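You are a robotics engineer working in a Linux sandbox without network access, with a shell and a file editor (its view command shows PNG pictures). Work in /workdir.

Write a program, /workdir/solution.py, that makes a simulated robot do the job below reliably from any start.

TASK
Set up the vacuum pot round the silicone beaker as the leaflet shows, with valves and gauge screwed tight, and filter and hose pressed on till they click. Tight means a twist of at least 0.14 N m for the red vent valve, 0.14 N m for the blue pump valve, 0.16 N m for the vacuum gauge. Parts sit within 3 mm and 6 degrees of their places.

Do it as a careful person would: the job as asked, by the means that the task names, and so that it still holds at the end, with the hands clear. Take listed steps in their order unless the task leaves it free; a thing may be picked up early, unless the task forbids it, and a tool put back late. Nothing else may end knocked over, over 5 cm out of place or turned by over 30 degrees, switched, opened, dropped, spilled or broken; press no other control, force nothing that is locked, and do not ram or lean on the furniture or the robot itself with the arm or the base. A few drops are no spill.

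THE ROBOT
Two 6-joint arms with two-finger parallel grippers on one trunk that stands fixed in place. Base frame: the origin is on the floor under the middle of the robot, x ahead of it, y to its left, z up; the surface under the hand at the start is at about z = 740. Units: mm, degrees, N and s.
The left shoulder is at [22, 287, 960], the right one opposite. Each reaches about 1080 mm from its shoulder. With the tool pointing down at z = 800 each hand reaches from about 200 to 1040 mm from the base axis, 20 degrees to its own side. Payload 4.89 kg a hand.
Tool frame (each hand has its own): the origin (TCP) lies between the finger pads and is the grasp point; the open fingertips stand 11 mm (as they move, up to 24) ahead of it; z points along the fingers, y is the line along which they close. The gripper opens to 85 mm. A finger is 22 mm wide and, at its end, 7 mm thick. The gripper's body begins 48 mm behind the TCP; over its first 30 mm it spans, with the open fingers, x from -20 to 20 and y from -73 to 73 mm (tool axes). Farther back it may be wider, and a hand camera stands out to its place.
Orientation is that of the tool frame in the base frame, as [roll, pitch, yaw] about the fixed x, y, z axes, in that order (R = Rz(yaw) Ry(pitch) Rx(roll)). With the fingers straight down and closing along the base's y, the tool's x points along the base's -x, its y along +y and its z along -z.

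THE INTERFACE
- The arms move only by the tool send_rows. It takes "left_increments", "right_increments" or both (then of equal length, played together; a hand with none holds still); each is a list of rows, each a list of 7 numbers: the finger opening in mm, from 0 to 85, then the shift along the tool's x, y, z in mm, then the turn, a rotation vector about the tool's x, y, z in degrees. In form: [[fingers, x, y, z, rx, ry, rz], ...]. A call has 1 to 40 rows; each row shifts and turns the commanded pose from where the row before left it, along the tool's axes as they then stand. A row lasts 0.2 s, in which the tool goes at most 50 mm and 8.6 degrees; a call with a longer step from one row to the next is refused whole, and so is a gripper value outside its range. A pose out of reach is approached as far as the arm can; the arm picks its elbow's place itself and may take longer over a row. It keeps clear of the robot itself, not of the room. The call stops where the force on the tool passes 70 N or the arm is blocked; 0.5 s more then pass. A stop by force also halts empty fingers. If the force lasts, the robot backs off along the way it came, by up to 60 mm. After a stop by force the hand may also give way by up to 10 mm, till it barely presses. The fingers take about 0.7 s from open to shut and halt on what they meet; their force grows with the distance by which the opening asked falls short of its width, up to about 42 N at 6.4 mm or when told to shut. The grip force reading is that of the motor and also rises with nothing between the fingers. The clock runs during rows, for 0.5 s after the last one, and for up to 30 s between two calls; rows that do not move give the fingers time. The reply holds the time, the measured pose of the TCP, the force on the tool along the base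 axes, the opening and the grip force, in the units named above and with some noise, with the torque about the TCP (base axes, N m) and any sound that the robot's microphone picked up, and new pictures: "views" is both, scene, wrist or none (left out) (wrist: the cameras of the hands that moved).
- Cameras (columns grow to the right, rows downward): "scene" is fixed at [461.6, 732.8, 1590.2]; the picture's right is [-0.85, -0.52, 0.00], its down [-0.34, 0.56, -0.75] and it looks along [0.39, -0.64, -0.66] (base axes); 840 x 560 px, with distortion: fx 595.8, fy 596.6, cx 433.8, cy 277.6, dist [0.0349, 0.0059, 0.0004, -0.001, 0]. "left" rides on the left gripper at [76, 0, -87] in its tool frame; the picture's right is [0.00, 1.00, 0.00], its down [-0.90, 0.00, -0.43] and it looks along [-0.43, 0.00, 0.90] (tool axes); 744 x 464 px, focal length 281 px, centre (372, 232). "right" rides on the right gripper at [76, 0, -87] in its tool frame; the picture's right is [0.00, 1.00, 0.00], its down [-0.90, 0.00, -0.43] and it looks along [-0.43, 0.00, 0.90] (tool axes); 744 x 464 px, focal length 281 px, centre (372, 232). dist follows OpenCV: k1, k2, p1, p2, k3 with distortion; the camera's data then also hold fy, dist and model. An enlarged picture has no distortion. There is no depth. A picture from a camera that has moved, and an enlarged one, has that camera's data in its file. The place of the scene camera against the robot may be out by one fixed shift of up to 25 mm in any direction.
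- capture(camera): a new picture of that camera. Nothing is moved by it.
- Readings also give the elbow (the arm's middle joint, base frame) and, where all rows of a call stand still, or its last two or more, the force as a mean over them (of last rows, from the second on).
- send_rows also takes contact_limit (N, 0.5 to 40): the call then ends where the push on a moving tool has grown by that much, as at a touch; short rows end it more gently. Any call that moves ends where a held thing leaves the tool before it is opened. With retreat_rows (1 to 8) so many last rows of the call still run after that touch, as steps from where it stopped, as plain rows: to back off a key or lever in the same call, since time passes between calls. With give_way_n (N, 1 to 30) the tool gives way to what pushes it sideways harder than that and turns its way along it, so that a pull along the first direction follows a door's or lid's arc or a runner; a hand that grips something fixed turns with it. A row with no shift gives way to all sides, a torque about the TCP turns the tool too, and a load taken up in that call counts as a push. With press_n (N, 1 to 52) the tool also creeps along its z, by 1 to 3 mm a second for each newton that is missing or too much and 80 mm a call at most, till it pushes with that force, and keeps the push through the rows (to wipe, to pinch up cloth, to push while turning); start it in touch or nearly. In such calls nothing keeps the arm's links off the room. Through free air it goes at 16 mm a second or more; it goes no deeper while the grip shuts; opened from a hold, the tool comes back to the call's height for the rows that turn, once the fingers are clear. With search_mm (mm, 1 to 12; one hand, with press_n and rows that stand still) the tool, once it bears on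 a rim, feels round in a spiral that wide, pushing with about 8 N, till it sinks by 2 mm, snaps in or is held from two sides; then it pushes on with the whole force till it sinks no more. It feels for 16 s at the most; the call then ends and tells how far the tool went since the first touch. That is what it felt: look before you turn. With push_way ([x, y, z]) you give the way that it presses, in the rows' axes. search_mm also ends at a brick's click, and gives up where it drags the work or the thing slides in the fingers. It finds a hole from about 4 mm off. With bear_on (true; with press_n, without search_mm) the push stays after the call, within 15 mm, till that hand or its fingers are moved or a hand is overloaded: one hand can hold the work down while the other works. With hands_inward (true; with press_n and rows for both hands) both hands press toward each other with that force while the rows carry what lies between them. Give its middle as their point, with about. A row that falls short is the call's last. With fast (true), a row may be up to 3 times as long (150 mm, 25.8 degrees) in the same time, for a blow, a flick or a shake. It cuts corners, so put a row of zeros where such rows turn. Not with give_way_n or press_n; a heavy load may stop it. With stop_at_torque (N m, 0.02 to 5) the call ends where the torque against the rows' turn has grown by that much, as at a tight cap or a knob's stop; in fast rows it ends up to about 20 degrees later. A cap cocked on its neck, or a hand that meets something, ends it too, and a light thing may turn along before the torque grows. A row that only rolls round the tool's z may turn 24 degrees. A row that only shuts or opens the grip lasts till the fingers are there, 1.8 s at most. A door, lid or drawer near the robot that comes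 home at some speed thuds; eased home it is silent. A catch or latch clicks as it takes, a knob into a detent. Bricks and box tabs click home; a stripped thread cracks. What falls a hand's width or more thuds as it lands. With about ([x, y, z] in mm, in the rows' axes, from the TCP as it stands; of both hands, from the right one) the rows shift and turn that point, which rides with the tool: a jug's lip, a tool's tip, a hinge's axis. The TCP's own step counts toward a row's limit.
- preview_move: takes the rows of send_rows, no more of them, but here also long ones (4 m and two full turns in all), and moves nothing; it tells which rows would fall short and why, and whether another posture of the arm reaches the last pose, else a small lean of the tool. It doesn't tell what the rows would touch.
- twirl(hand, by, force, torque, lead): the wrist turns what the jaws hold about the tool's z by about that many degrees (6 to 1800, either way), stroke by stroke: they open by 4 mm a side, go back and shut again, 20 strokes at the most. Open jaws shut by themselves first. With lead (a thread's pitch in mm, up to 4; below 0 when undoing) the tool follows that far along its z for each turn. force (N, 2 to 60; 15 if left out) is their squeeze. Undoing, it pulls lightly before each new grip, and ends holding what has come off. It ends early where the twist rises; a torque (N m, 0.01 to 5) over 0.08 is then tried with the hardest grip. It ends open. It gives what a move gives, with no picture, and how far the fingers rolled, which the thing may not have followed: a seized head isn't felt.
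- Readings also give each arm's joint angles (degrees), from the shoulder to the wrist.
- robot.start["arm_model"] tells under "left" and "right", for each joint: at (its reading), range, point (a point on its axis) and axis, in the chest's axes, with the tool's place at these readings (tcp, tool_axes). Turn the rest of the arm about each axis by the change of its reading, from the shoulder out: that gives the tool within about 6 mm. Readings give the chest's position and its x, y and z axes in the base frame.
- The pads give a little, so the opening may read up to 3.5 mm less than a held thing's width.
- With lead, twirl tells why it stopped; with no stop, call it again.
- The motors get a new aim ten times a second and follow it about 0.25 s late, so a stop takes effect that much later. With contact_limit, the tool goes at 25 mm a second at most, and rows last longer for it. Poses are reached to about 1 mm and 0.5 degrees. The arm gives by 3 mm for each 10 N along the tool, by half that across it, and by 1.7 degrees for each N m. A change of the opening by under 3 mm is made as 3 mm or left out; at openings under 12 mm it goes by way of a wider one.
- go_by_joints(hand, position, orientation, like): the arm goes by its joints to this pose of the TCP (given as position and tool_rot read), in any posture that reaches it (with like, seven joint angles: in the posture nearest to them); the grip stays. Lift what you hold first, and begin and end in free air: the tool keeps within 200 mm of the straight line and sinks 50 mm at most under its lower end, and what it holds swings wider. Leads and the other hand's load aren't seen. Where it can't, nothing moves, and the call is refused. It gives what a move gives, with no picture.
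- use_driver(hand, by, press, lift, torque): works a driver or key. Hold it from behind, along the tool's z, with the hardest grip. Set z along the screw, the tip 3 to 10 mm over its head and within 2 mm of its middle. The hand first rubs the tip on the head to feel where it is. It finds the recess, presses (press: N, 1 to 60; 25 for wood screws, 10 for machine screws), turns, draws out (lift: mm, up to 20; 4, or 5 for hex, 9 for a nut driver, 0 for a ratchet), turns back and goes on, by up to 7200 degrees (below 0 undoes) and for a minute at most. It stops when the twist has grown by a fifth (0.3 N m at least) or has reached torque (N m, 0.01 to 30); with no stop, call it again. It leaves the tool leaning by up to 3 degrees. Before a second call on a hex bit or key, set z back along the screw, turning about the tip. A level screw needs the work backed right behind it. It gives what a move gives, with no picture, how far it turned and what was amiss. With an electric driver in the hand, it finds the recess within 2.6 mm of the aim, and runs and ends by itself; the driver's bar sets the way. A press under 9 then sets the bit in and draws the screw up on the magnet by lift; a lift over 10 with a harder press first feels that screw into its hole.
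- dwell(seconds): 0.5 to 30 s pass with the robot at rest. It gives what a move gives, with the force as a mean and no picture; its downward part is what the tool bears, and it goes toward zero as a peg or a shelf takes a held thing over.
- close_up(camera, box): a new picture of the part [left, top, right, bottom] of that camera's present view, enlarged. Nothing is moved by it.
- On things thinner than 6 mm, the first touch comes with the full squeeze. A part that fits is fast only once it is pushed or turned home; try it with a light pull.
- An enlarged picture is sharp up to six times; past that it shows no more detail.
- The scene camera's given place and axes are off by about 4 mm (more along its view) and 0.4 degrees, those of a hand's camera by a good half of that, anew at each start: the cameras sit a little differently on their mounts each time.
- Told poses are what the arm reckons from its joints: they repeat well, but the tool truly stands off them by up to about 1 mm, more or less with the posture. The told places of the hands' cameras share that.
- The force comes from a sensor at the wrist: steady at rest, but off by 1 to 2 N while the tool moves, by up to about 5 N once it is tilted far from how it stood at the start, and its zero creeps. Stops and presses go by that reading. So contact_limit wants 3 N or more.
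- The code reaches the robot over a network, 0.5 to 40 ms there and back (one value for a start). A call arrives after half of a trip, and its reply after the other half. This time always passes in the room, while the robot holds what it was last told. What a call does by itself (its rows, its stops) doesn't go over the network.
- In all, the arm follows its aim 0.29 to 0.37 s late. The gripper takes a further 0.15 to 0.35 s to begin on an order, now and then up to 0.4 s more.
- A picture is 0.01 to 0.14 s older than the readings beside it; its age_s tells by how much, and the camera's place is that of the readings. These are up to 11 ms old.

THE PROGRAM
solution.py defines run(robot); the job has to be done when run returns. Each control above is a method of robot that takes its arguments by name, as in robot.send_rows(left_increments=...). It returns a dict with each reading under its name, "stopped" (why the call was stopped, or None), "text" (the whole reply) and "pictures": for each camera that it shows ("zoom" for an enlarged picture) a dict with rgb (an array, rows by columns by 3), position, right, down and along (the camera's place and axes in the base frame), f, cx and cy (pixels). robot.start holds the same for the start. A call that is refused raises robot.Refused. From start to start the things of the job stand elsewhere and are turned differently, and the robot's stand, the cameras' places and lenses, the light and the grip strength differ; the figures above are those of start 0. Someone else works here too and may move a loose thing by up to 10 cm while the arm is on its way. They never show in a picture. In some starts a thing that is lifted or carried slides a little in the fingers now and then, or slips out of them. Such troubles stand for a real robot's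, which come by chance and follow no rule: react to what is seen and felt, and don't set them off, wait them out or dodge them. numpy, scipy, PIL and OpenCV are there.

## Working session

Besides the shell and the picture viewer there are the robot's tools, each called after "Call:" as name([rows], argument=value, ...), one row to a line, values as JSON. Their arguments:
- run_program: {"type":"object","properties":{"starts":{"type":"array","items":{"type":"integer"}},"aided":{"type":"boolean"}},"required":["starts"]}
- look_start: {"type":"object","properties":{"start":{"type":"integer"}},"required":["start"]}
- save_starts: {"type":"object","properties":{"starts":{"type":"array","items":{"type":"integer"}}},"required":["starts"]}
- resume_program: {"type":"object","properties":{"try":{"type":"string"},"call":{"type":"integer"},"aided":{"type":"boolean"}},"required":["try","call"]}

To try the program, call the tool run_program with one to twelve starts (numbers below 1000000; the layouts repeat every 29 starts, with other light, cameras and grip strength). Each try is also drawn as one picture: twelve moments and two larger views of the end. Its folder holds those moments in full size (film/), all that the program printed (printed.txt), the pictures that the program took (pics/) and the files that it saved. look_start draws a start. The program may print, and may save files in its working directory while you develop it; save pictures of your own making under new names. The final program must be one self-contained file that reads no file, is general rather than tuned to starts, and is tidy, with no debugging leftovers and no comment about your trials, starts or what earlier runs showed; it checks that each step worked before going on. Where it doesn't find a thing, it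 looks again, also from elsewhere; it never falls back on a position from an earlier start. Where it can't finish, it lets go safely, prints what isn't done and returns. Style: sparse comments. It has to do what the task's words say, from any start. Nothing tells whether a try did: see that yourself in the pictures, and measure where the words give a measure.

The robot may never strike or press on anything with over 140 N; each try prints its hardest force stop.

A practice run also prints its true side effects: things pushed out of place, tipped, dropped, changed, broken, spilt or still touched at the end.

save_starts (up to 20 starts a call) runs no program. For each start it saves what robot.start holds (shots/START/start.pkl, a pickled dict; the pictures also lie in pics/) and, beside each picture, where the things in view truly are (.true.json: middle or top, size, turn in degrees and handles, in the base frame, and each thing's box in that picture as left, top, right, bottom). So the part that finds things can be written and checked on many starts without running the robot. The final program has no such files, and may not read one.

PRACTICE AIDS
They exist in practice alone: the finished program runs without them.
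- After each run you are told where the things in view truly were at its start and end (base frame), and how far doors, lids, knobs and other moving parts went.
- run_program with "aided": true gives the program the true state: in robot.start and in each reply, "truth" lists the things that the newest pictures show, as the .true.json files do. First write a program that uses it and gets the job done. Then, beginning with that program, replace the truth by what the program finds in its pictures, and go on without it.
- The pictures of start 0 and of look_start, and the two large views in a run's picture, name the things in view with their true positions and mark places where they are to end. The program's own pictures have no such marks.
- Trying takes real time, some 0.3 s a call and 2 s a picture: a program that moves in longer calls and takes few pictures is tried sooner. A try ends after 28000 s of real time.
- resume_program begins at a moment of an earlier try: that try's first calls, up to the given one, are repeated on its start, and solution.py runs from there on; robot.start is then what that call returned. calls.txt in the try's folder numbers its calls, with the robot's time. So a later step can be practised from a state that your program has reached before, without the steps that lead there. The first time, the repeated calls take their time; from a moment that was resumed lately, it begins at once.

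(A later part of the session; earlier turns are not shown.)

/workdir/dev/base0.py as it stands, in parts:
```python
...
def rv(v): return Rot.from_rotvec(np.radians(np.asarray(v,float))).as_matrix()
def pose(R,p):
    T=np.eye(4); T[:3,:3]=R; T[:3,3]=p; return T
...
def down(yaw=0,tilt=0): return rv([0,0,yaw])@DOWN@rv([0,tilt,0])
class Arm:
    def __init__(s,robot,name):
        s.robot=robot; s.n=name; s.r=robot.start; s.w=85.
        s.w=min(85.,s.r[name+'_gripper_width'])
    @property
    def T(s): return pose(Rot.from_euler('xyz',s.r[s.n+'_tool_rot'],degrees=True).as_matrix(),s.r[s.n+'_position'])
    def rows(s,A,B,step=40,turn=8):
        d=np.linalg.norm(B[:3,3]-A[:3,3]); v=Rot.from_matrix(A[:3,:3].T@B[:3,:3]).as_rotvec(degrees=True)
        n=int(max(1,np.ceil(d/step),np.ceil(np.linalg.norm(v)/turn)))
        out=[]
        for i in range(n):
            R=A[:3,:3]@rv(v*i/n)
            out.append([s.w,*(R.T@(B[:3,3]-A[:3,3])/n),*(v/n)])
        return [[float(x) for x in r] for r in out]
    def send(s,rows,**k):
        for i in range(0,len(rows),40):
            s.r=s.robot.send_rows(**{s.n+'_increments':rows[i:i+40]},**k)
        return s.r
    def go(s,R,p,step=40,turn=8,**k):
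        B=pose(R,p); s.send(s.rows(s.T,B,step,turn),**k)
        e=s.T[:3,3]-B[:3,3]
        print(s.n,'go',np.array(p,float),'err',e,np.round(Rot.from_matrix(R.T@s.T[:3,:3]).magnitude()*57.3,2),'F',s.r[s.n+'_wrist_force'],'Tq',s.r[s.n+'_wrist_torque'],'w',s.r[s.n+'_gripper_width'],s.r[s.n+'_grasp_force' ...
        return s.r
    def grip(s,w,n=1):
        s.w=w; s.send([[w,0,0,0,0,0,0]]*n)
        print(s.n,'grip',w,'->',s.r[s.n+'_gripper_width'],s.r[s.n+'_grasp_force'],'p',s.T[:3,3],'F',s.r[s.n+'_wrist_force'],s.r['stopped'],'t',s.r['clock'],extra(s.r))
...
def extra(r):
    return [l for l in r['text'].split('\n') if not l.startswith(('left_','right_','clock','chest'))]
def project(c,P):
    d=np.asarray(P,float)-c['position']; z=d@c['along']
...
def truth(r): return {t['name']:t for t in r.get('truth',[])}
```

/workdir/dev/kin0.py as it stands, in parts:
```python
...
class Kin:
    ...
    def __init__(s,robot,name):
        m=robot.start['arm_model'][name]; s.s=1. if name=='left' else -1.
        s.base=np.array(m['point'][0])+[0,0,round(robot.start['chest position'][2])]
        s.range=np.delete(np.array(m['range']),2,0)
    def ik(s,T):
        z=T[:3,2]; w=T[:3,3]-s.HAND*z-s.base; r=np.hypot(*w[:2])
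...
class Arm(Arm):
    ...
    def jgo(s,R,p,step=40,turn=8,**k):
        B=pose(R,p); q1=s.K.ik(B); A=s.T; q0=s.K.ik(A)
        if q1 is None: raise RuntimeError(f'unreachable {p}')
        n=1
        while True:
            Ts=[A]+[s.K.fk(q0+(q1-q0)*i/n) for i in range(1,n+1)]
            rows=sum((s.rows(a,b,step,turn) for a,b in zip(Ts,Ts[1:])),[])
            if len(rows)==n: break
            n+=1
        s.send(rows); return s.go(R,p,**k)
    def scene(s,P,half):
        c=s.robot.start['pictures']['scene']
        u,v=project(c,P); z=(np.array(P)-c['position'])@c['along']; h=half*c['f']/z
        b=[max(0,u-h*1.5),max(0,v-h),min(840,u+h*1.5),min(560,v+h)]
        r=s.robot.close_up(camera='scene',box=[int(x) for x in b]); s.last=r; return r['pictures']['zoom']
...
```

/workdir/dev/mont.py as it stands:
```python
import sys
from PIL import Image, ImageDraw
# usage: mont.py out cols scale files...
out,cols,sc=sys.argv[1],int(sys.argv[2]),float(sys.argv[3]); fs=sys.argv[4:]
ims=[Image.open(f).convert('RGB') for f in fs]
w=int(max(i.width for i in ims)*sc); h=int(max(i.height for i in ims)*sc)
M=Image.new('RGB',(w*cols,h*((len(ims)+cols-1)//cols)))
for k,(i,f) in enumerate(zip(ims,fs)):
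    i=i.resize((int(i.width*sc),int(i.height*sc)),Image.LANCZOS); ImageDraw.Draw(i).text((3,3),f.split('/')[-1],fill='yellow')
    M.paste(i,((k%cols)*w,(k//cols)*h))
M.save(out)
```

View /workdir/v/a.png

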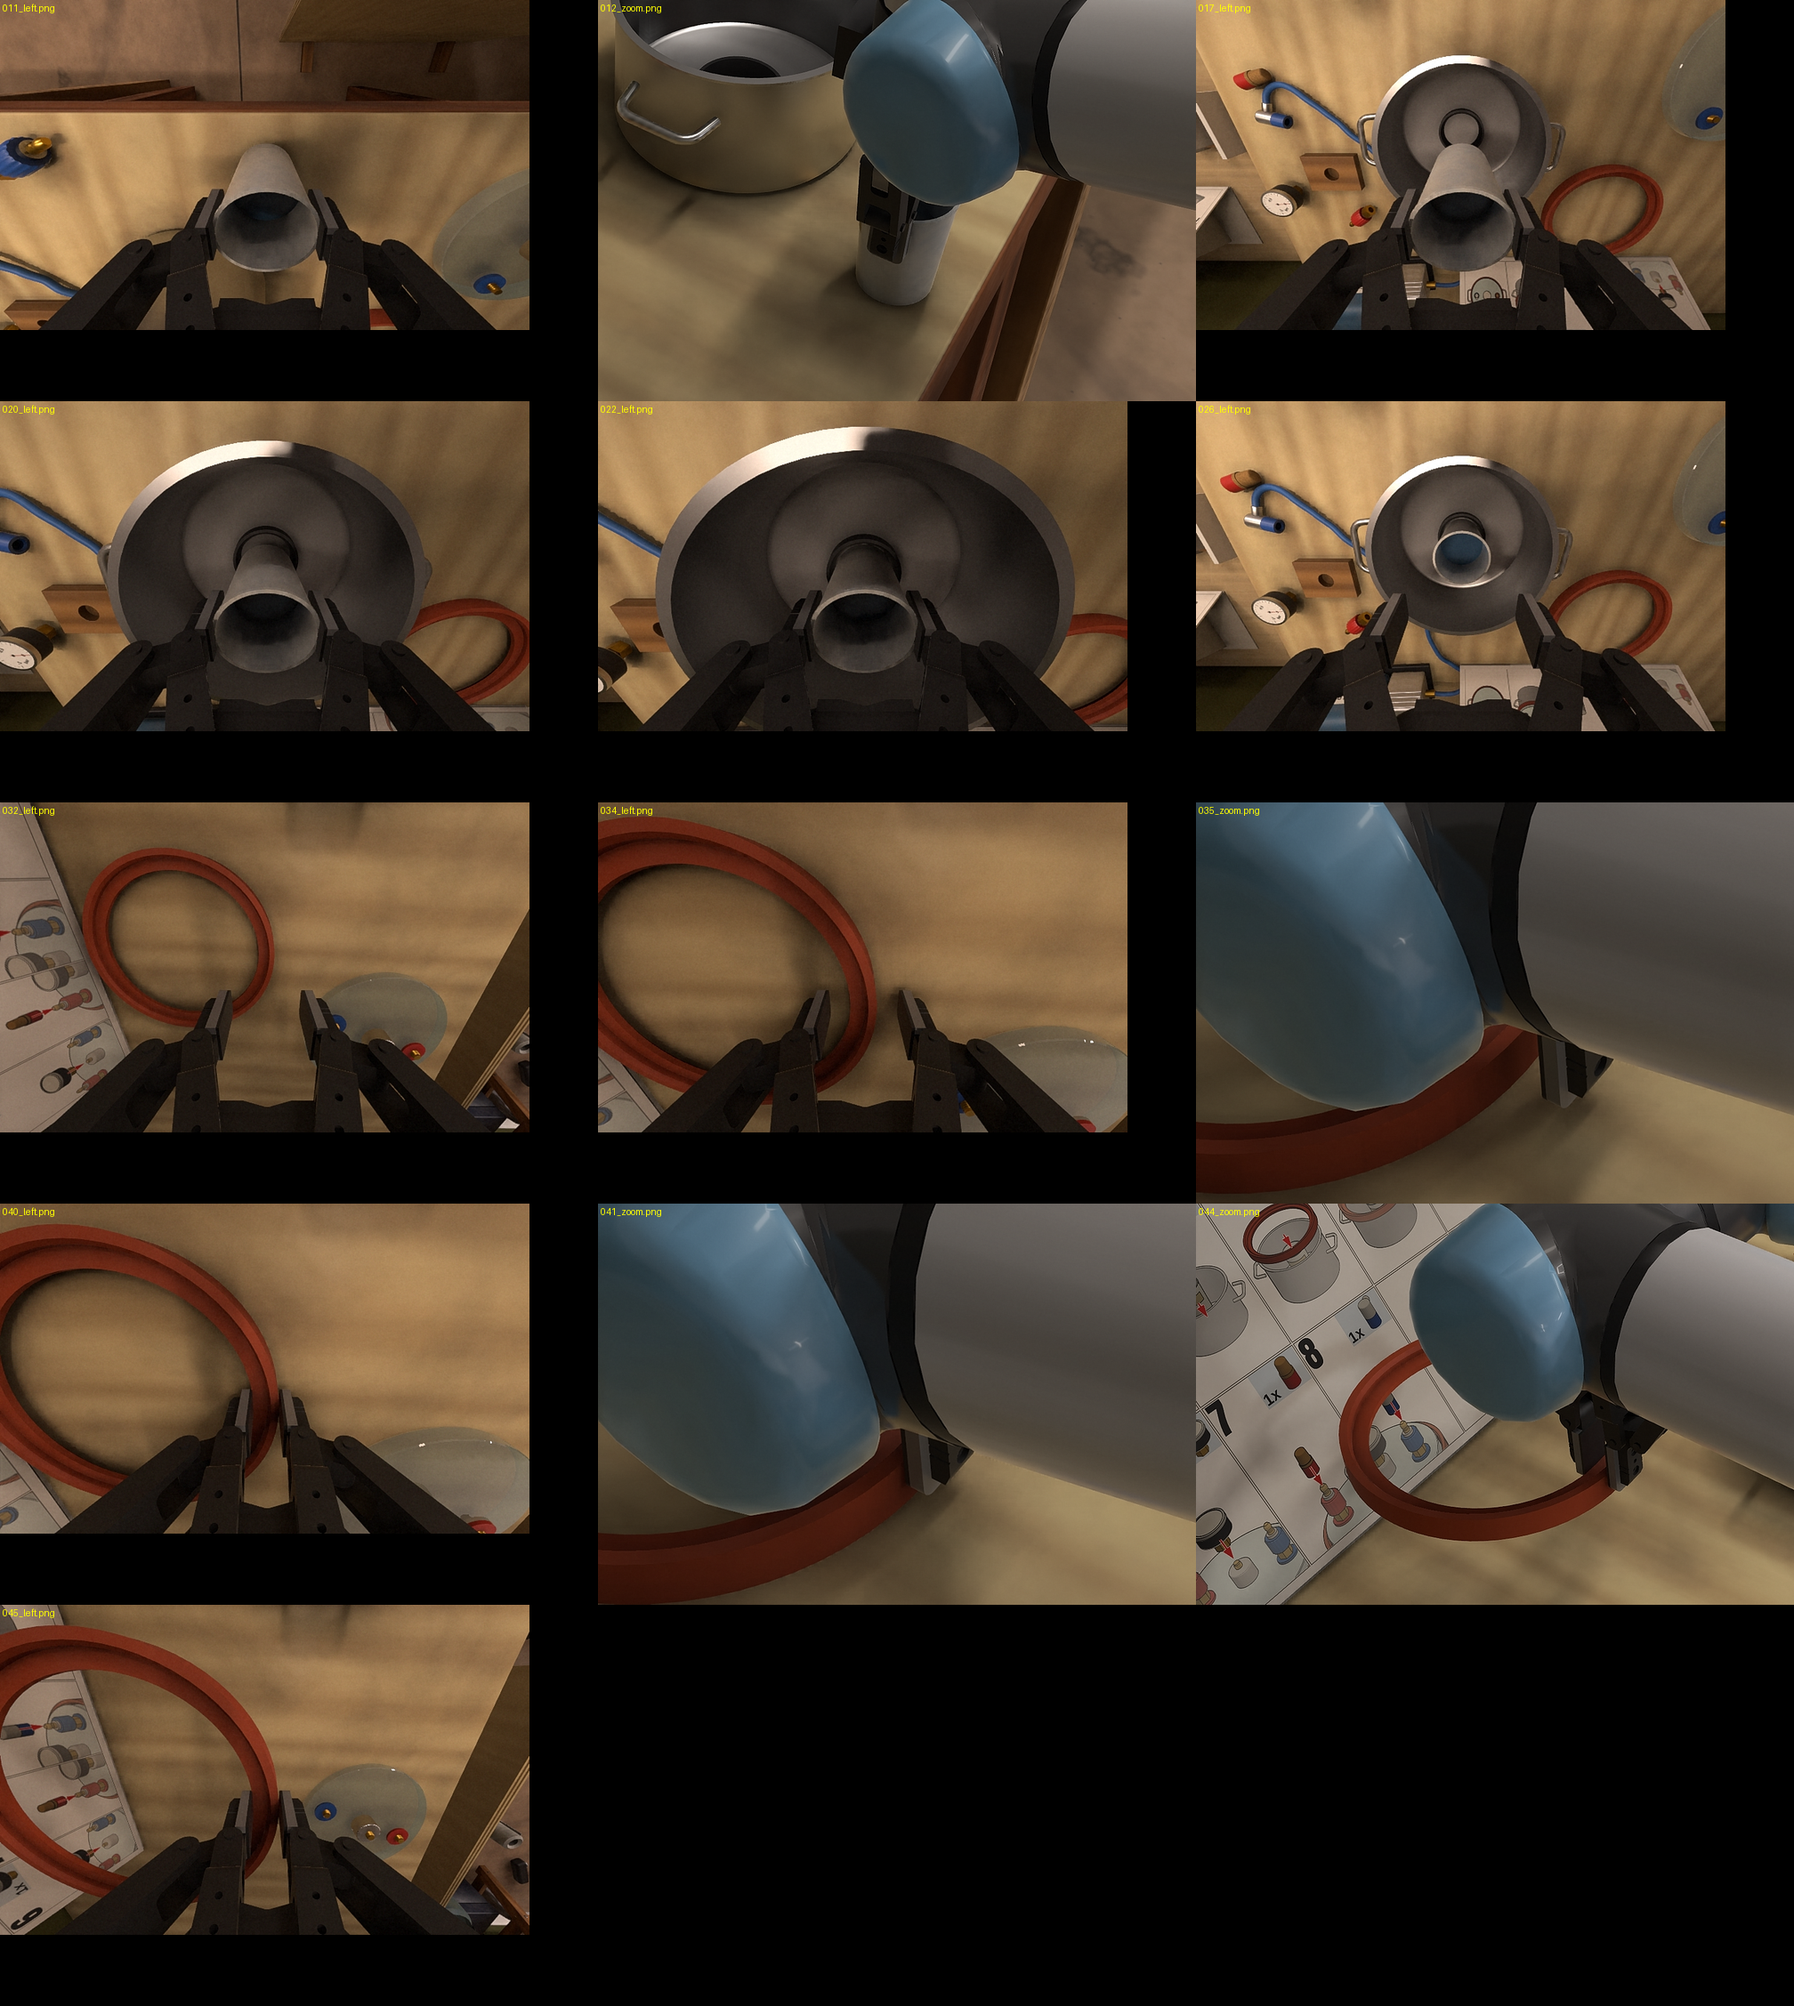

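```bash
cd /workdir/dev; python3 - <<'E'
s=open('base0.py').read()
s=s.replace("""        s.w=min(85.,s.r[name+'_gripper_width'])""","""        s.w=min(85.,s.r[name+'_gripper_width']); s.C=s.T
        if s.r[name+'_grasp_force']>10: s.w=0.""")
s=s.replace("""            s.r=s.robot.send_rows(**{s.n+'_increments':rows[i:i+40]},**k)
""","""            s.r=s.robot.send_rows(**{s.n+'_increments':rows[i:i+40]},**k)
            for r in rows[i:i+40]: s.C=s.C@pose(rv(r[4:]),r[1:4])
            if s.r['stopped'] or 'press_n' in k or 'out of reach' in s.r['text']: s.C=s.T
            if s.r['stopped']: break
""")
s=s.replace("s.send(s.rows(s.T,B,step,turn),**k)","s.send(s.rows(s.C,B,step,turn),**k)")
s=s.replace("s.r['stopped'],'t'","bool(s.r['stopped']),'t'")
s=s.replace("""return [l for l in r['text'].split('\\n') if not l.startswith(('left_','right_','clock','chest'))]""","""return [l.replace('the commanded pose now lies on the row\\'s line, as far along as the tool got','') for l in r['text'].split('\\n') if not l.startswith(('left_','right_','clock','chest')) and 'joints allow' not in l]""")
open('base0.py','w').write(s)
s=open('kin0.py').read()
s=s.replace("A=s.T; q0","A=s.C; q0").replace("s.send(rows); return s.go(R,p,**k)","s.send(rows); s.show('jgo',B); return s.r")
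s=s.replace("m=robot.start['arm_model'][name]; s.s","s.s").replace("s.base=np.array(m['point'][0])+[0,0,round(robot.start['chest position'][2])]","s.base=np.array([60,420*s.s,960.])").replace("        s.range=np.delete(np.array(m['range']),2,0)\n","")
s=s.replace("c=s.robot.start['pictures']['scene']","c=s.robot.capture(camera='scene')['pictures']['scene']")
s+='''    def show(s,what,B=None):
        B=s.C if B is None else B
        print(s.n,what,'at',s.T[:3,3],'err',s.T[:3,3]-B[:3,3],np.round(Rot.from_matrix(B[:3,:3].T@s.T[:3,:3]).magnitude()*57.3,2),'F',s.r[s.n+'_wrist_force'],'Tq',s.r[s.n+'_wrist_torque'],'w',s.r[s.n+'_gripper_width'],s.r[s.n+'_grasp_force'],'t',s.r['clock'],extra(s.r))
    def still(s,n=3,**k):
        s.send([[s.w,0,0,0,0,0,0]]*n,**k); s.show('still')
    def tw(s,*names):
        r=s.robot.capture(camera=s.n); s.pic=r; t=truth(r)
        for n in t:
            if any(k in n for k in names): print('   truth',n,t[n]['centre'],t[n]['yaw'],t[n]['tilt'],t[n]['foot_top_z'])
        return t
    def twirl(s,**k):
        s.r=s.robot.twirl(hand=s.n,**k); s.C=s.T; s.w=s.r[s.n+'_gripper_width']; s.show('twirl '+str(k))
'''
open('kin0.py','w').write(s)
E
cat > e3.py <<'E'
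def run(robot):
    L=Arm(robot,'left'); R=Arm(robot,'right')
    P=np.array([787,30.]); G=down(90); p=P+[-88,0]
    R.jgo(down(0,-25)@np.eye(3),[560,-200,1050])
    L.go(G,[*p,1030],step=20); L.still(); L.still(); L.tw('gasket','pot')
    L.go(G,[*p,995],step=2,contact_limit=5); L.still(); L.tw('gasket','pot')
    L.go(G,[*p,985],step=1,contact_limit=10); L.still(); L.tw('gasket','pot')
    L.grip(36); L.go(G,[*p,1080],step=20); L.tw('gasket','pot'); L.scene([*P,980],120)
    L.grip(55)
    D=down(0); l=np.array([712,385.])
    L.jgo(down(30),[*l,1050]); L.go(down(30),[*l,920],step=20); L.still(); L.grip(0); L.tw('lid')
    L.go(down(30),[*l,1060],step=20); L.still(); L.tw('lid')
    D=down(30-70)
    L.go(D,[*P,1060],step=20); L.still(); L.tw('lid')
    L.go(D,[*P,1040],step=5)
    L.go(D,[*P,1010],step=2,contact_limit=8); L.still(); L.tw('lid','gasket','pot')
    L.go(D,[*P,1010],step=1,contact_limit=25); L.still(); L.tw('lid','gasket','pot')
    L.grip(60); L.go(D,[*(P+[-20,20]),1090],step=20); L.tw('lid','gasket','pot'); L.jgo(down(),[600,330,1100]);  L.scene([*P,980],120)
E
cat base0.py kin0.py e3.py > ../solution.py
```

```text
(no output)
```

Call:
resume_program(try="005_start0", call=37, aided=true)

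```text
start 0: the program ran to its end; ended at 98 s after 42 calls; force stops 0; side effects: vp valve on the floor; picture: runs/006_start0/film.png
truly, at the start (base frame, mm): vacuum pot middle [787.0, 30.0, 929.0], turned -92.0 degrees; silicone beaker middle [633.0, 115.0, 918.0], turned 71.0 degrees; rubber gasket middle [940.0, 270.0, 887.0], turned -90.0 degrees; acrylic lid middle [712.0, 385.0, 899.0], turned -22.0 degrees; red vent valve middle [940.0, -144.0, 891.0], turned 129.0 degrees; blue pump valve middle [616.0, -77.0, 891.0], turned -62.0 degrees; vacuum gauge middle [893.0, -247.0, 897.0], turned 138.0 degrees; air filter middle [719.0, -233.0, 887.0], turned 106.0 degrees; blue hose coupler middle [766.0, -227.0, 886.0], turned 166.0 degrees; gauge block middle [855.0, -170.0, 885.0], turned -90.0 degrees
truly, at the end (base frame, mm): vacuum pot middle [702.0, -109.0, 929.0], turned -90.0 degrees; silicone beaker middle [702.0, -109.0, 926.0], turned 74.0 degrees; rubber gasket middle [784.0, 112.0, 887.0], turned -81.0 degrees; acrylic lid middle [775.0, 62.0, 936.0], turned -92.0 degrees; red vent valve middle [940.0, -144.0, 891.0], turned 129.0 degrees; vacuum gauge middle [893.0, -247.0, 897.0], turned 138.0 degrees; air filter middle [719.0, -233.0, 887.0], turned 106.0 degrees; blue hose coupler middle [772.0, -238.0, 887.0], turned 160.0 degrees; gauge block middle [855.0, -170.0, 885.0], turned -90.0 degrees; blue vacuum hose middle [912.0, -73.0, 887.0]; long mould wall middle [806.0, -430.0, 777.0], turned 0.0 degrees
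 1060.] err [-0.3  0.3 -2.7] 0.71 F [-1.5, -0.2, -5.5] Tq [0.05, -0.22, -0.01] w 31.4 42.4 False t 74.5 []
left still at [ 711.8  385.4 1057.5] err [-0.2  0.4 -2.5] 0.71 F [-1.2, -0.4, -5.3] Tq [0.08, -0.17, 0.0] w 31.4 42.2 t 75.8 []
   truth acrylic lid [713.0, 385.0, 1039.0] -22.0 0 [1018.0, 1061.0]
left go [ 787.   30. 1060.] err [-0.2  0.3  0. ] 0.76 F [-1.5, -0.2, -5.2] Tq [0.07, -0.21, 0.03] w 31.4 41.4 False t 80.4 []
left still at [ 787.1   30.6 1059.4] err [ 0.1  0.6 -0.6] 0.63 F [-1.5, 0.5, -5.6] Tq [-0.04, -0.21, 0.02] w 31.4 41.8 t 81.6 []
   truth acrylic lid [788.0, 30.0, 1041.0] -92.0 1 [1018.0, 1064.0]
left go [ 787.   30. 1040.] err [-0.6  0.5 -0.4] 0.63 F [-0.8, -0.7, -4.7] Tq [0.15, -0.12, 0.06] w 31.4 42.2 False t 83.2 []
left go [ 787.   30. 1010.] err [-0.5  0.4  8.2] 1.33 F [-1.4, -1.1, -3.9] Tq [0.04, -0.1, 0.05] w 31.4 42.1 True t 86.7 ['stopped in row 15 (left hand): the force on the tool changed by as much as was asked; ']
left still at [ 786.6   30.2 1019.1] err [ 0.1 -0.2  0.9] 0.73 F [-0.9, -0.6, -2.7] Tq [-0.07, 0.06, 0.03] w 31.4 42.0 t 88.0 []
   truth vacuum pot [702.0, -109.0, 929.0] -91.0 0 [878.0, 980.0]
   truth rubber gasket [784.0, 112.0, 887.0] -81.0 0 [878.0, 896.0]
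   truth acrylic lid [787.0, 30.0, 1001.0] -92.0 1 [978.0, 1024.0]
   truth vacuum pot leaflet [1143.0, 238.0, 1010.0] -90.0 0 [878.0, 1143.0]
left go [ 787.   30. 1010.] err [0.3 0.3 6.1] 0.81 F [1.3, 0.1, 7.1] Tq [-0.5, 0.54, 0.09] w 31.8 42.3 False t 90.5 []
left still at [ 787.2   30.3 1016.1] err [0.2 0.3 6.1] 0.81 F [1.2, 0.5, 6.9] Tq [-0.58, 0.54, 0.09] w 31.8 42.0 t 91.8 []
   truth vacuum pot [702.0, -109.0, 929.0] -91.0 0 [878.0, 980.0]
   truth rubber gasket [784.0, 112.0, 887.0] -81.0 0 [878.0, 896.0]
   truth acrylic lid [788.0, 30.0, 998.0] -92.0 2 [972.0, 1024.0]
   truth vacuum pot leaflet [1143.0, 238.0, 1010.0] -90.0 0 [878.0, 1143.0]
left grip 60 -> 60.3 0.0 p [ 787.1   30.1 1016.1] F [-0.8, -0.6, 0.5] False t 93.9 []
left go [ 767.   50. 1090.] err [-0.7 -1.4  0. ] 0.7 F [-1.2, -0.9, 0.8] Tq [0.14, -0.17, 0.01] w 60.3 0.0 False t 95.5 []
   truth vacuum pot [702.0, -109.0, 929.0] -90.0 0 [878.0, 980.0]
   truth rubber gasket [784.0, 112.0, 887.0] -81.0 0 [878.0, 896.0]
   truth acrylic lid [775.0, 62.0, 936.0] -92.0 27 [863.0, 1009.0]
   truth vacuum pot leaflet [1143.0, 238.0, 1010.0] -90.0 0 [878.0, 1143.0]
left jgo at [ 600.3  328.9 1102.1] err [ 0.3 -1.1  2.1] 0.7 F [-0.8, -0.5, -0.6] Tq [0.12, -0.12, 0.03] w 60.3 0.0 t 98.1 []
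```

```bash
cd /workdir; tail -7 runs/005*/calls.txt; d=$(ls -d runs/* | tail -1); echo $d; cat $d/printed.txt; ls $d/pics | grep png | tr '\n' ' '
```

```text
35 37.6 s send_rows
36 37.6 s capture
37 37.6 s close_up
38 40.1 s send_rows
39 40.1 s capture
40 40.2 s close_up
41 40.2 s capture
runs/006_start0
right jgo at [ 560.  -200.  1049.8] err [ 0.   0.  -0.2] 0.33 F [0.2, -0.4, -0.9] Tq [0.04, -0.01, 0.02] w 85.1 0.0 t 39.4 []
left go [ 699.   30. 1030.] err [-0.5  1.   1. ] 0.88 F [1.0, 2.2, -7.8] Tq [0.5, -0.21, 0.35] w 18.5 41.5 False t 43.2 []
left still at [ 698.4   30.9 1031.2] err [-0.6  0.9  1.2] 0.77 F [0.9, 2.0, -7.6] Tq [0.48, -0.17, 0.34] w 18.5 42.0 t 44.5 ['heard: thud, thud, thud, thud']
left still at [ 698.4   31.  1031.2] err [-0.6  1.   1.2] 0.77 F [0.7, 2.4, -7.5] Tq [0.4, -0.19, 0.33] w 18.5 41.6 t 45.8 []
   truth vacuum pot [698.0, -114.0, 952.0] -87.0 20 [860.0, 1044.0]
   truth rubber gasket [787.0, 33.0, 1012.0] -89.0 19 [970.0, 1055.0]
left go [699.  30. 995.] err [-0.4  0.4 34.7] 0.6 F [-0.3, 0.4, -8.3] Tq [0.22, -0.2, 0.17] w 18.5 42.1 True t 46.9 ['stopped in row 3 (left hand): the force on the tool changed by as much as was asked; ']
left still at [ 698.9   30.4 1029.9] err [0.3 0.  0.2] 0.0 F [-0.4, -0.1, -8.8] Tq [0.2, -0.18, 0.14] w 18.5 41.6 t 48.2 []
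   truth vacuum pot [698.0, -115.0, 951.0] -87.0 19 [860.0, 1043.0]
   truth rubber gasket [787.0, 32.0, 1011.0] -89.0 19 [969.0, 1053.0]
left go [699.  30. 985.] err [-1.1  0.2  0.6] 0.67 F [-1.2, 0.0, -0.5] Tq [0.0, -0.09, 0.02] w 16.3 42.1 False t 58.6 []
left still at [697.9  30.2 985.6] err [-1.1  0.2  0.6] 0.67 F [-1.2, -0.1, -0.3] Tq [0.01, -0.08, 0.03] w 16.3 42.0 t 59.8 []
   truth vacuum pot [702.0, -109.0, 929.0] -91.0 0 [878.0, 980.0]
   truth rubber gasket [786.0, 44.0, 971.0] -69.0 63 [868.0, 1074.0]
left grip 36 -> 36.3 0.0 p [698.   30.3 985.4] F [-1.1, -0.2, 0.4] False t 61.1 []
left go [ 699.   30. 1080.] err [-0.7  0.2 -0.1] 0.54 F [-1.3, -0.9, -0.3] Tq [0.13, -0.21, 0.0] w 36.3 0.0 False t 62.8 []
   truth vacuum pot [702.0, -109.0, 929.0] -91.0 0 [878.0, 980.0]
   truth rubber gasket [784.0, 112.0, 887.0] -81.0 0 [878.0, 896.0]
left grip 55 -> 55.5 0.1 p [ 698.3   30.3 1080. ] F [-1.3, -0.8, -0.4] False t 64.2 []
left jgo at [ 711.7  385.3 1047.9] err [-0.3  0.3 -2.1] 0.81 F [-0.9, -0.4, 0.3] Tq [0.06, -0.14, -0.01] w 55.5 0.1 t 66.9 []
left go [712. 385. 920.] err [-0.1 -0.6 -2.5] 0.71 F [-0.3, -0.5, 0.1] Tq [0.08, -0.06, 0.04] w 55.5 0.1 False t 69.0 []
left still at [711.9 384.4 917.6] err [-0.1 -0.6 -2.4] 0.71 F [-0.5, -0.5, -0.1] Tq [0.09, -0.08, 0.04] w 55.5 0.1 t 70.3 []
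left grip 0 -> 31.4 41.8 p [711.8 384.5 917.7] F [-1.1, -0.6, 1.4] False t 72.4 []
   truth acrylic lid [712.0, 385.0, 899.0] -22.0 0 [878.0, 921.0]
left go [ 712.  385. 1060.] err [-0.3  0.3 -2.7] 0.71 F [-1.5, -0.2, -5.5] Tq [0.05, -0.22, -0.01] w 31.4 42.4 False t 74.5 []
left still at [ 711.8  385.4 1057.5] err [-0.2  0.4 -2.5] 0.71 F [-1.2, -0.4, -5.3] Tq [0.08, -0.17, 0.0] w 31.4 42.2 t 75.8 []
   truth acrylic lid [713.0, 385.0, 1039.0] -22.0 0 [1018.0, 1061.0]
left go [ 787.   30. 1060.] err [-0.2  0.3  0. ] 0.76 F [-1.5, -0.2, -5.2] Tq [0.07, -0.21, 0.03] w 31.4 41.4 False t 80.4 []
left still at [ 787.1   30.6 1059.4] err [ 0.1  0.6 -0.6] 0.63 F [-1.5, 0.5, -5.6] Tq [-0.04, -0.21, 0.02] w 31.4 41.8 t 81.6 []
   truth acrylic lid [788.0, 30.0, 1041.0] -92.0 1 [1018.0, 1064.0]
left go [ 787.   30. 1040.] err [-0.6  0.5 -0.4] 0.63 F [-0.8, -0.7, -4.7] Tq [0.15, -0.12, 0.06] w 31.4 42.2 False t 83.2 []
left go [ 787.   30. 1010.] err [-0.5  0.4  8.2] 1.33 F [-1.4, -1.1, -3.9] Tq [0.04, -0.1, 0.05] w 31.4 42.1 True t 86.7 ['stopped in row 15 (left hand): the force on the tool changed by as much as was asked; ']
left still at [ 786.6   30.2 1019.1] err [ 0.1 -0.2  0.9] 0.73 F [-0.9, -0.6, -2.7] Tq [-0.07, 0.06, 0.03] w 31.4 42.0 t 88.0 []
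   truth vacuum pot [702.0, -109.0, 929.0] -91.0 0 [878.0, 980.0]
   truth rubber gasket [784.0, 112.0, 887.0] -81.0 0 [878.0, 896.0]
   truth acrylic lid [787.0, 30.0, 1001.0] -92.0 1 [978.0, 1024.0]
   truth vacuum pot leaflet [1143.0, 238.0, 1010.0] -90.0 0 [878.0, 1143.0]
left go [ 787.   30. 1010.] err [0.3 0.3 6.1] 0.81 F [1.3, 0.1, 7.1] Tq [-0.5, 0.54, 0.09] w 31.8 42.3 False t 90.5 []
left still at [ 787.2   30.3 1016.1] err [0.2 0.3 6.1] 0.81 F [1.2, 0.5, 6.9] Tq [-0.58, 0.54, 0.09] w 31.8 42.0 t 91.8 []
   truth vacuum pot [702.0, -109.0, 929.0] -91.0 0 [878.0, 980.0]
   truth rubber gasket [784.0, 112.0, 887.0] -81.0 0 [878.0, 896.0]
   truth acrylic lid [788.0, 30.0, 998.0] -92.0 2 [972.0, 1024.0]
   truth vacuum pot leaflet [1143.0, 238.0, 1010.0] -90.0 0 [878.0, 1143.0]
left grip 60 -> 60.3 0.0 p [ 787.1   30.1 1016.1] F [-0.8, -0.6, 0.5] False t 93.9 []
left go [ 767.   50. 1090.] err [-0.7 -1.4  0. ] 0.7 F [-1.2, -0.9, 0.8] Tq [0.14, -0.17, 0.01] w 60.3 0.0 False t 95.5 []
   truth vacuum pot [702.0, -109.0, 929.0] -90.0 0 [878.0, 980.0]
   truth rubber gasket [784.0, 112.0, 887.0] -81.0 0 [878.0, 896.0]
   truth acrylic lid [775.0, 62.0, 936.0] -92.0 27 [863.0, 1009.0]
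   truth vacuum pot leaflet [1143.0, 238.0, 1010.0] -90.0 0 [878.0, 1143.0]
left jgo at [ 600.3  328.9 1102.1] err [ 0.3 -1.1  2.1] 0.7 F [-0.8, -0.5, -0.6] Tq [0.12, -0.12, 0.03] w 60.3 0.0 t 98.1 []
044_zoom.png 050_left.png 053_left.png 058_left.png 062_left.png 063_scene.png 064_zoom.png 071_left.png 075_left.png 079_left.png 084_left.png 088_left.png 091_left.png 094_scene.png 095_zoom.png 
```

```bash
cd /workdir/dev; python3 - <<'E'
s=open('kin0.py').read()
s=s.replace("s.send([[s.w,0,0,0,0,0,0]]*n,**k); s.show('still')","s.send([[s.w,0,0,0,0,0,0]]*n,**k); s.show('still'); s.C=s.T")
open('kin0.py','w').write(s)
E
cat > e3.py <<'E'
def run(robot):
    L=Arm(robot,'left'); R=Arm(robot,'right')
    P=np.array([787,30.]); G=down(90); p=P+[-88,0]
    L.still()
    L.go(G,[*p,1030],step=20); L.still(); L.go(G,[*p,1020],step=20); L.still(); L.tw('gasket','pot')
    L.go(G,[*p,995],step=2,contact_limit=5); L.still(); L.tw('gasket','pot')
    L.go(G,[*p,985],step=1,contact_limit=10); L.still(); L.tw('gasket','pot')
    L.grip(36); L.go(G,[*p,1080],step=20); L.still(); L.tw('gasket','pot')
    L.grip(55)
    D=down(0); l=np.array([712,385.])
    L.jgo(down(30),[*l,1050]); L.still(); L.scene([*P,980],120); L.go(down(30),[*l,920],step=20); L.still(); L.grip(0); L.tw('lid')
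    L.go(down(30),[*l,1060],step=20); L.still(); L.tw('lid')
    D=down(30-70)
    L.go(D,[*P,1060],step=20); L.still(); 
    L.go(D,[*P,1045],step=5); L.still(); L.tw('lid')
    L.go(D,[*P,1010],step=2,contact_limit=8); L.still(); L.tw('lid','gasket','pot')
    L.go(D,[*P,1010],step=1,contact_limit=25); L.still(); L.tw('lid','gasket','pot')
    L.grip(60); L.go(D,[*P,1090],step=20); L.still(); L.tw('lid','gasket','pot'); L.jgo(down(),[600,330,1100]);  L.scene([*P,980],120)
E
cat base0.py kin0.py e3.py > ../solution.py
```

```text
(no output)
```

Call:
resume_program(try="005_start0", call=38, aided=true)

```text
start 0: the program ran to its end; ended at 100 s after 46 calls; force stops 0; side effects: none; picture: runs/007_start0/film.png
truly, at the start (base frame, mm): vacuum pot middle [787.0, 30.0, 929.0], turned -92.0 degrees; silicone beaker middle [633.0, 115.0, 918.0], turned 71.0 degrees; rubber gasket middle [940.0, 270.0, 887.0], turned -90.0 degrees; acrylic lid middle [712.0, 385.0, 899.0], turned -22.0 degrees; red vent valve middle [940.0, -144.0, 891.0], turned 129.0 degrees; blue pump valve middle [616.0, -77.0, 891.0], turned -62.0 degrees; vacuum gauge middle [893.0, -247.0, 897.0], turned 138.0 degrees; air filter middle [719.0, -233.0, 887.0], turned 106.0 degrees; blue hose coupler middle [766.0, -227.0, 886.0], turned 166.0 degrees; gauge block middle [855.0, -170.0, 885.0], turned -90.0 degrees
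truly, at the end (base frame, mm): vacuum pot middle [787.0, 30.0, 929.0], turned -92.0 degrees; silicone beaker middle [788.0, 30.0, 926.0], turned 71.0 degrees; rubber gasket middle [787.0, 31.0, 982.0], turned -90.0 degrees; acrylic lid middle [787.0, 30.0, 1005.0], turned -92.0 degrees; red vent valve middle [940.0, -144.0, 891.0], turned 129.0 degrees; blue pump valve middle [616.0, -77.0, 891.0], turned -62.0 degrees; vacuum gauge middle [893.0, -247.0, 897.0], turned 138.0 degrees; air filter middle [719.0, -233.0, 887.0], turned 106.0 degrees; blue hose coupler middle [766.0, -227.0, 886.0], turned 166.0 degrees; gauge block middle [855.0, -170.0, 885.0], turned -90.0 degrees
1.   0.2  1.7] 0.49 F [-0.7, 0.0, -5.0] Tq [0.0, -0.1, 0.01] w 31.4 42.0 False t 78.9 []
left still at [ 786.2   30.1 1062.1] err [-0.8  0.1  2.1] 0.54 F [-1.0, -0.5, -5.0] Tq [0.08, -0.13, 0.0] w 31.4 42.3 t 80.1 []
left go [ 787.   30. 1045.] err [ 0.1 -0.2 -0.2] 0.37 F [-0.9, -0.3, -5.2] Tq [0.06, -0.13, 0.03] w 31.4 42.0 False t 81.6 []
left still at [ 787.1   29.8 1044.6] err [ 0.1 -0.2 -0.4] 0.37 F [-0.6, -0.3, -5.0] Tq [0.05, -0.09, 0.04] w 31.4 41.9 t 82.9 []
   truth acrylic lid [787.0, 30.0, 1024.0] -92.0 0 [1002.0, 1046.0]
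left go [ 787.   30. 1010.] err [ 0.6 -0.2 16.1] 0.24 F [-1.1, -0.3, -4.3] Tq [0.01, -0.13, -0.02] w 31.4 42.3 True t 86.2 ['stopped in row 14 (left hand): the force on the tool changed by as much as was asked; ']
left still at [ 787.7   29.7 1026.2] err [ 0.1 -0.1  0.1] 0.17 F [-0.5, -0.1, -5.0] Tq [0.05, -0.09, 0.01] w 31.4 41.8 t 87.5 []
   truth vacuum pot [787.0, 30.0, 929.0] -92.0 0 [878.0, 980.0]
   truth rubber gasket [787.0, 31.0, 982.0] -90.0 0 [973.0, 991.0]
   truth acrylic lid [787.0, 30.0, 1005.0] -92.0 0 [984.0, 1027.0]
   truth vacuum pot leaflet [1143.0, 238.0, 1010.0] -90.0 0 [878.0, 1143.0]
left go [ 787.   30. 1010.] err [ 0.1 -0.9 15.7] 0.44 F [0.1, -0.9, -3.0] Tq [0.0, -0.22, 0.1] w 31.4 41.7 True t 91.1 ['stopped in row 15 (left hand): the force on the tool changed by as much as was asked; ']
left still at [ 787.2   29.5 1026. ] err [0.1 0.4 0.3] 0.46 F [-2.2, 0.0, -3.1] Tq [0.23, -0.28, 0.12] w 31.4 41.7 t 92.4 []
   truth vacuum pot [787.0, 30.0, 929.0] -92.0 0 [878.0, 980.0]
   truth rubber gasket [787.0, 31.0, 982.0] -90.0 0 [973.0, 991.0]
   truth acrylic lid [787.0, 30.0, 1006.0] -92.0 0 [984.0, 1027.0]
   truth vacuum pot leaflet [1143.0, 238.0, 1010.0] -90.0 0 [878.0, 1143.0]
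left grip 60 -> 59.9 0.1 p [ 787.1   29.8 1024.9] F [-1.3, -1.0, 0.5] False t 93.9 []
left go [ 787.   30. 1090.] err [ 0.1  0.2 -0.5] 0.51 F [-0.8, -0.6, -0.2] Tq [0.1, -0.12, 0.0] w 59.9 0.0 False t 95.4 []
left still at [ 786.9   30.3 1089.5] err [-0.1  0.3 -0.5] 0.57 F [-0.5, -1.0, -0.2] Tq [0.16, -0.08, 0.0] w 59.9 0.1 t 96.7 []
   truth vacuum pot [787.0, 30.0, 929.0] -92.0 0 [878.0, 980.0]
   truth rubber gasket [787.0, 31.0, 982.0] -90.0 0 [973.0, 991.0]
   truth acrylic lid [787.0, 30.0, 1005.0] -92.0 0 [984.0, 1027.0]
   truth vacuum pot leaflet [1143.0, 238.0, 1010.0] -90.0 0 [878.0, 1143.0]
left jgo at [ 599.2  329.5 1099.2] err [-0.8 -0.5 -0.8] 0.33 F [-1.1, 0.1, -0.1] Tq [0.0, -0.18, 0.05] w 59.9 0.1 t 99.6 []
```

```bash
cd /workdir; d=$(ls -d runs/* | tail -1); echo $d; grep -v leaflet $d/printed.txt | head -30; ls $d/pics | grep png | tr '\n' ' '; tail -4 $d/calls.txt
```

```text
runs/007_start0
left still at [ 851.6  270.2 1029.5] err [0.  0.  0.1] 0.0 F [-1.1, -0.9, -1.0] Tq [0.12, -0.09, 0.01] w 18.1 41.7 t 41.4 []
left go [ 699.   30. 1030.] err [-0.5 -0.1 -0.9] 0.37 F [-0.6, 0.1, -0.7] Tq [-0.01, 0.02, 0.02] w 18.1 41.6 False t 45.1 []
left still at [ 698.5   30.  1029. ] err [-0.5  0.  -1. ] 0.33 F [-0.6, 0.6, -0.7] Tq [-0.06, 0.01, 0.02] w 18.1 42.2 t 46.3 []
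left go [ 699.   30. 1020.] err [0.1 0.4 0.4] 0.25 F [-0.8, -0.2, -0.8] Tq [0.03, -0.03, 0.05] w 18.1 41.9 False t 47.2 []
left still at [ 699.    30.4 1020.5] err [0.  0.4 0.5] 0.25 F [-0.9, 0.0, -0.9] Tq [0.01, -0.05, 0.05] w 18.1 41.8 t 48.5 []
   truth vacuum pot [787.0, 30.0, 929.0] -92.0 0 [878.0, 980.0]
   truth rubber gasket [787.0, 31.0, 998.0] -90.0 0 [988.0, 1008.0]
left go [699.  30. 995.] err [-0.1  0.6  8.6] 0.24 F [-1.4, -1.1, 0.6] Tq [0.15, -0.18, 0.0] w 18.1 41.8 True t 51.4 ['stopped in row 12 (left hand): the force on the tool changed by as much as was asked; ']
left still at [ 699.    30.6 1003.5] err [ 0.1  0.  -0.1] 0.1 F [-0.8, -0.4, 0.2] Tq [0.1, -0.09, 0.04] w 18.1 41.6 t 52.7 []
   truth vacuum pot [787.0, 30.0, 929.0] -92.0 0 [878.0, 980.0]
   truth rubber gasket [787.0, 31.0, 982.0] -90.0 0 [973.0, 991.0]
left go [699.  30. 985.] err [-0.1  0.8 18.5] 0.24 F [-0.6, -0.2, 0.1] Tq [0.0, -0.31, 0.11] w 18.1 42.0 True t 54.6 ['stopped in row 7 (left hand): the force on the tool changed by as much as was asked; ']
left still at [ 698.9   30.7 1003.5] err [ 0.  -0.1  0. ] 0.0 F [-1.2, -0.5, -0.2] Tq [0.08, -0.18, -0.04] w 18.1 41.7 t 55.9 []
   truth vacuum pot [787.0, 30.0, 929.0] -92.0 0 [878.0, 980.0]
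   truth rubber gasket [787.0, 31.0, 982.0] -90.0 0 [973.0, 991.0]
left grip 36 -> 36.3 0.1 p [ 699.2   30.7 1003. ] F [-1.4, -0.1, 0.4] False t 57.2 []
left go [ 699.   30. 1080.] err [-0.5 -0.8 -0.6] 0.14 F [-0.3, 0.0, 0.1] Tq [0.02, -0.03, -0.01] w 36.3 0.1 False t 58.7 []
left still at [ 698.5   29.2 1079.5] err [-0.5 -0.8 -0.5] 0.14 F [-0.6, -0.2, 0.0] Tq [0.04, -0.08, 0.0] w 36.3 0.1 t 60.0 []
   truth vacuum pot [787.0, 30.0, 929.0] -92.0 0 [878.0, 980.0]
   truth rubber gasket [787.0, 31.0, 982.0] -90.0 0 [973.0, 991.0]
left grip 55 -> 55.1 0.1 p [ 698.5   29.2 1079.6] F [-0.7, 0.0, 0.2] False t 61.3 []
left jgo at [ 712.3  385.2 1051.5] err [0.3 0.2 1.5] 0.36 F [-0.9, -0.1, 0.0] Tq [0.04, -0.16, 0.03] w 55.1 0.1 t 64.0 []
left still at [ 712.4  385.1 1051.4] err [0.4 0.1 1.4] 0.46 F [-1.2, -0.2, 0.1] Tq [0.05, -0.2, 0.03] w 55.1 0.3 t 65.2 []
left go [712. 385. 920.] err [-0.2  0.4  0. ] 0.3 F [-1.0, -0.5, -0.3] Tq [0.07, -0.16, 0.03] w 55.1 0.1 False t 67.4 []
left still at [711.9 385.7 919.8] err [-0.1  0.7 -0.2] 0.3 F [-0.9, -0.3, -0.1] Tq [0.04, -0.14, 0.04] w 55.1 0.1 t 68.7 []
left grip 0 -> 31.4 41.8 p [711.8 385.7 920. ] F [-1.9, 1.2, 0.7] False t 70.8 []
   truth acrylic lid [712.0, 386.0, 899.0] -22.0 0 [878.0, 921.0]
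left go [ 712.  385. 1060.] err [ 0.  -0.1 -0.1] 0.3 F [-0.8, 0.2, -5.8] Tq [-0.03, -0.12, -0.01] w 31.4 41.6 False t 73.1 []
left still at [ 712.1  384.9 1059.8] err [ 0.1 -0.1 -0.2] 0.3 F [-0.7, 0.3, -6.2] Tq [-0.04, -0.11, -0.01] w 31.4 41.4 t 74.4 []
   truth acrylic lid [712.0, 385.0, 1039.0] -22.0 0 [1017.0, 1061.0]
053_left.png 057_left.png 060_left.png 065_left.png 070_scene.png 071_zoom.png 076_left.png 079_left.png 085_left.png 089_left.png 093_left.png 097_left.png 100_scene.png 101_zoom.png 81 96.7 s capture
82 99.6 s send_rows
83 99.6 s capture
84 99.7 s close_up
```

```bash
cd /workdir; cat > dev/ortho.py <<'E'
import json,numpy as np,cv2
def load(f):
    c={k:(np.array(v) if isinstance(v,list) else v) for k,v in json.load(open(f.replace('.png','.json'))).items()}
    c['rgb']=cv2.imread(f)[:,:,::-1].copy(); return c
def proj(c,P):
    d=np.asarray(P,float)-c['position']; z=d@c['along']
    return np.stack([c['cx']+c['f']*(d@c['right'])/z, c['cy']+c['f']*(d@c['down'])/z],-1)
def plane(c,o,a,b,wa,wb,s,grid=5,gain=1.0):
    U,V=np.meshgrid(np.arange(-wa,wa,1/s),np.arange(-wb,wb,1/s))
    uv=proj(c,np.array(o)+U[...,None]*np.array(a)+V[...,None]*np.array(b)).astype('f4')-0.5
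    im=cv2.remap(c['rgb'],uv[...,0],uv[...,1],cv2.INTER_CUBIC); im=np.clip(im*gain,0,255).astype('u1')
    if grid:
        ov=im.copy()
        for x in range(-(wa//grid)*grid,wa+1,grid):
            cv2.line(ov,(int((x+wa)*s),0),(int((x+wa)*s),9999),(0,255,0),1); cv2.putText(im,str(x),(int((x+wa)*s)+2,12),0,.4,(255,255,255),1)
        for y in range(-(wb//grid)*grid,wb+1,grid):
            cv2.line(ov,(0,int((y+wb)*s)),(9999,int((y+wb)*s)),(0,255,0),1); cv2.putText(im,str(y),(2,int((y+wb)*s)-2),0,.4,(255,255,255),1)
        im=cv2.addWeighted(im,.75,ov,.25,0)
    return im
def save(f,im): cv2.imwrite(f,im[:,:,::-1])
E
cat > /tmp/d.py <<'E'
import sys; sys.path.insert(0,'dev')
from ortho import *
d='runs/004_start0/pics/'
def part(f,o,az):
    a=np.array([np.cos(np.radians(az)),np.sin(np.radians(az)),0]); b=np.array([a[1],-a[0],0])
    return plane(load(d+f),o,a,b,35,22,10,gain=1.3)
ims=[part('022_zoom.png',[616,-77,891.5],118),part('035_zoom.png',[940,-144,891.5],-51),part('026_zoom.png',[719,-233,887.5],106),part('029_zoom.png',[770,-227,887.5],-104)]
save('v/a.png',np.vstack([np.hstack(ims[:2]),np.hstack(ims[2:])]))
E
python3 /tmp/d.py
```

```text
(no output)
```

View /workdir/v/a.png

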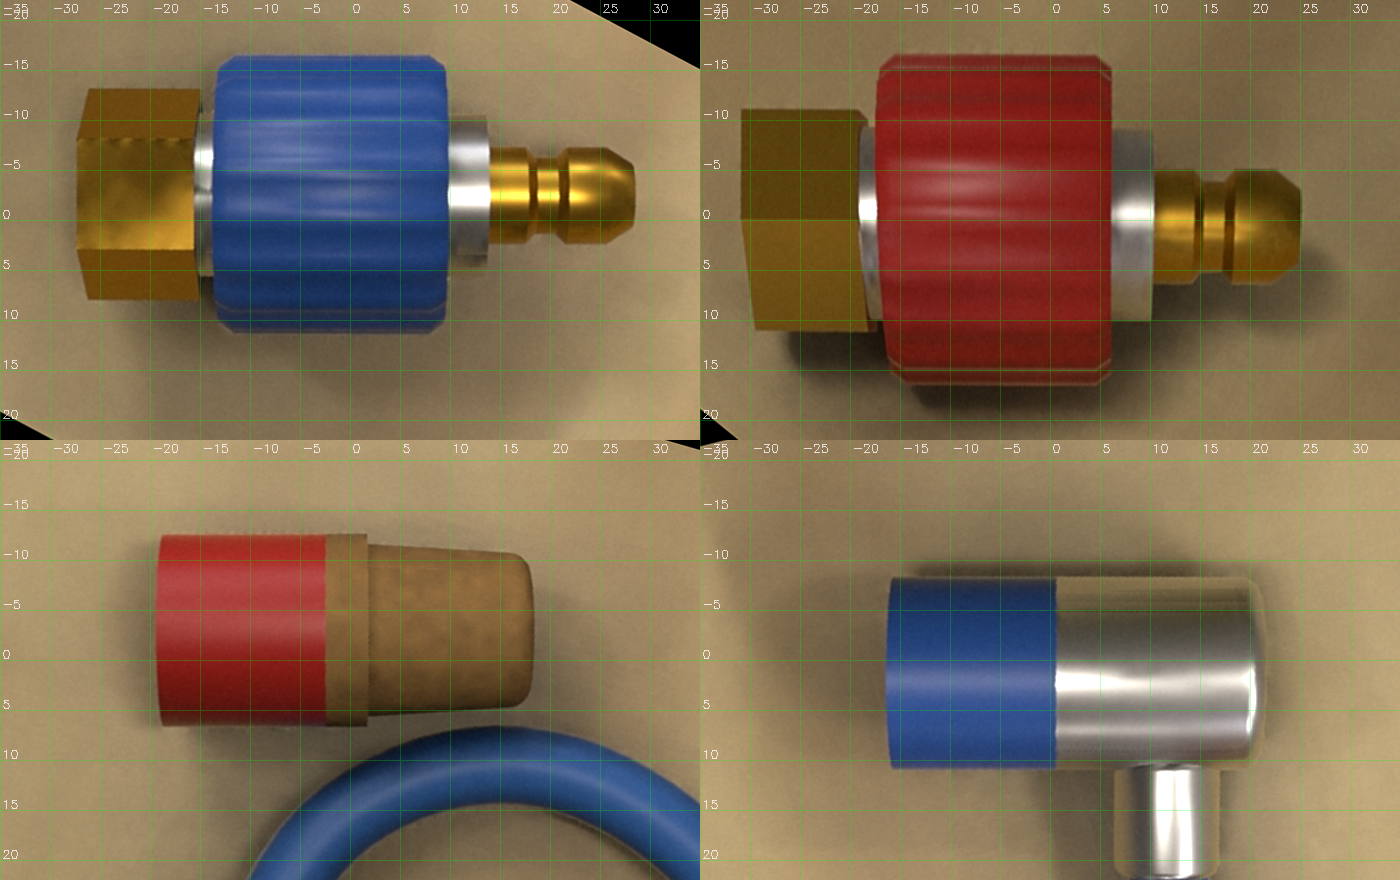

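```bash
cd /workdir; cat > /tmp/d.py <<'E'
import sys; sys.path.insert(0,'dev')
from ortho import *
d='runs/004_start0/pics/'
a=np.array([np.cos(np.radians(-22)),np.sin(np.radians(-22)),0]); b=np.array([a[1],-a[0],0])
i1=plane(load(d+'003_zoom.png'),[712,385,894],a,b,90,25,8,gain=1.6)
i2=plane(load(d+'006_zoom.png'),[712,385,894],a,b,90,25,8,gain=1.6)
c=load(d+'006_zoom.png')
# side view plane through the lid's middle, facing the camera
i3=plane(c,[712,385,900],[0,1,0],[0,0,-1],90,32,8,gain=1.6)
save('v/a.png',np.vstack([i1,i2,i3]))
print(c['position'],load(d+'003_zoom.png')['position'])
E
python3 /tmp/d.py; python3 dev/mont.py v/b.png 2 0.9 runs/007*/pics/{071_zoom,101_zoom,065_left,097_left}.png
```

```text
[ 559.2  385.3 1111.3] [ 710.3  385.  1159.9]
```

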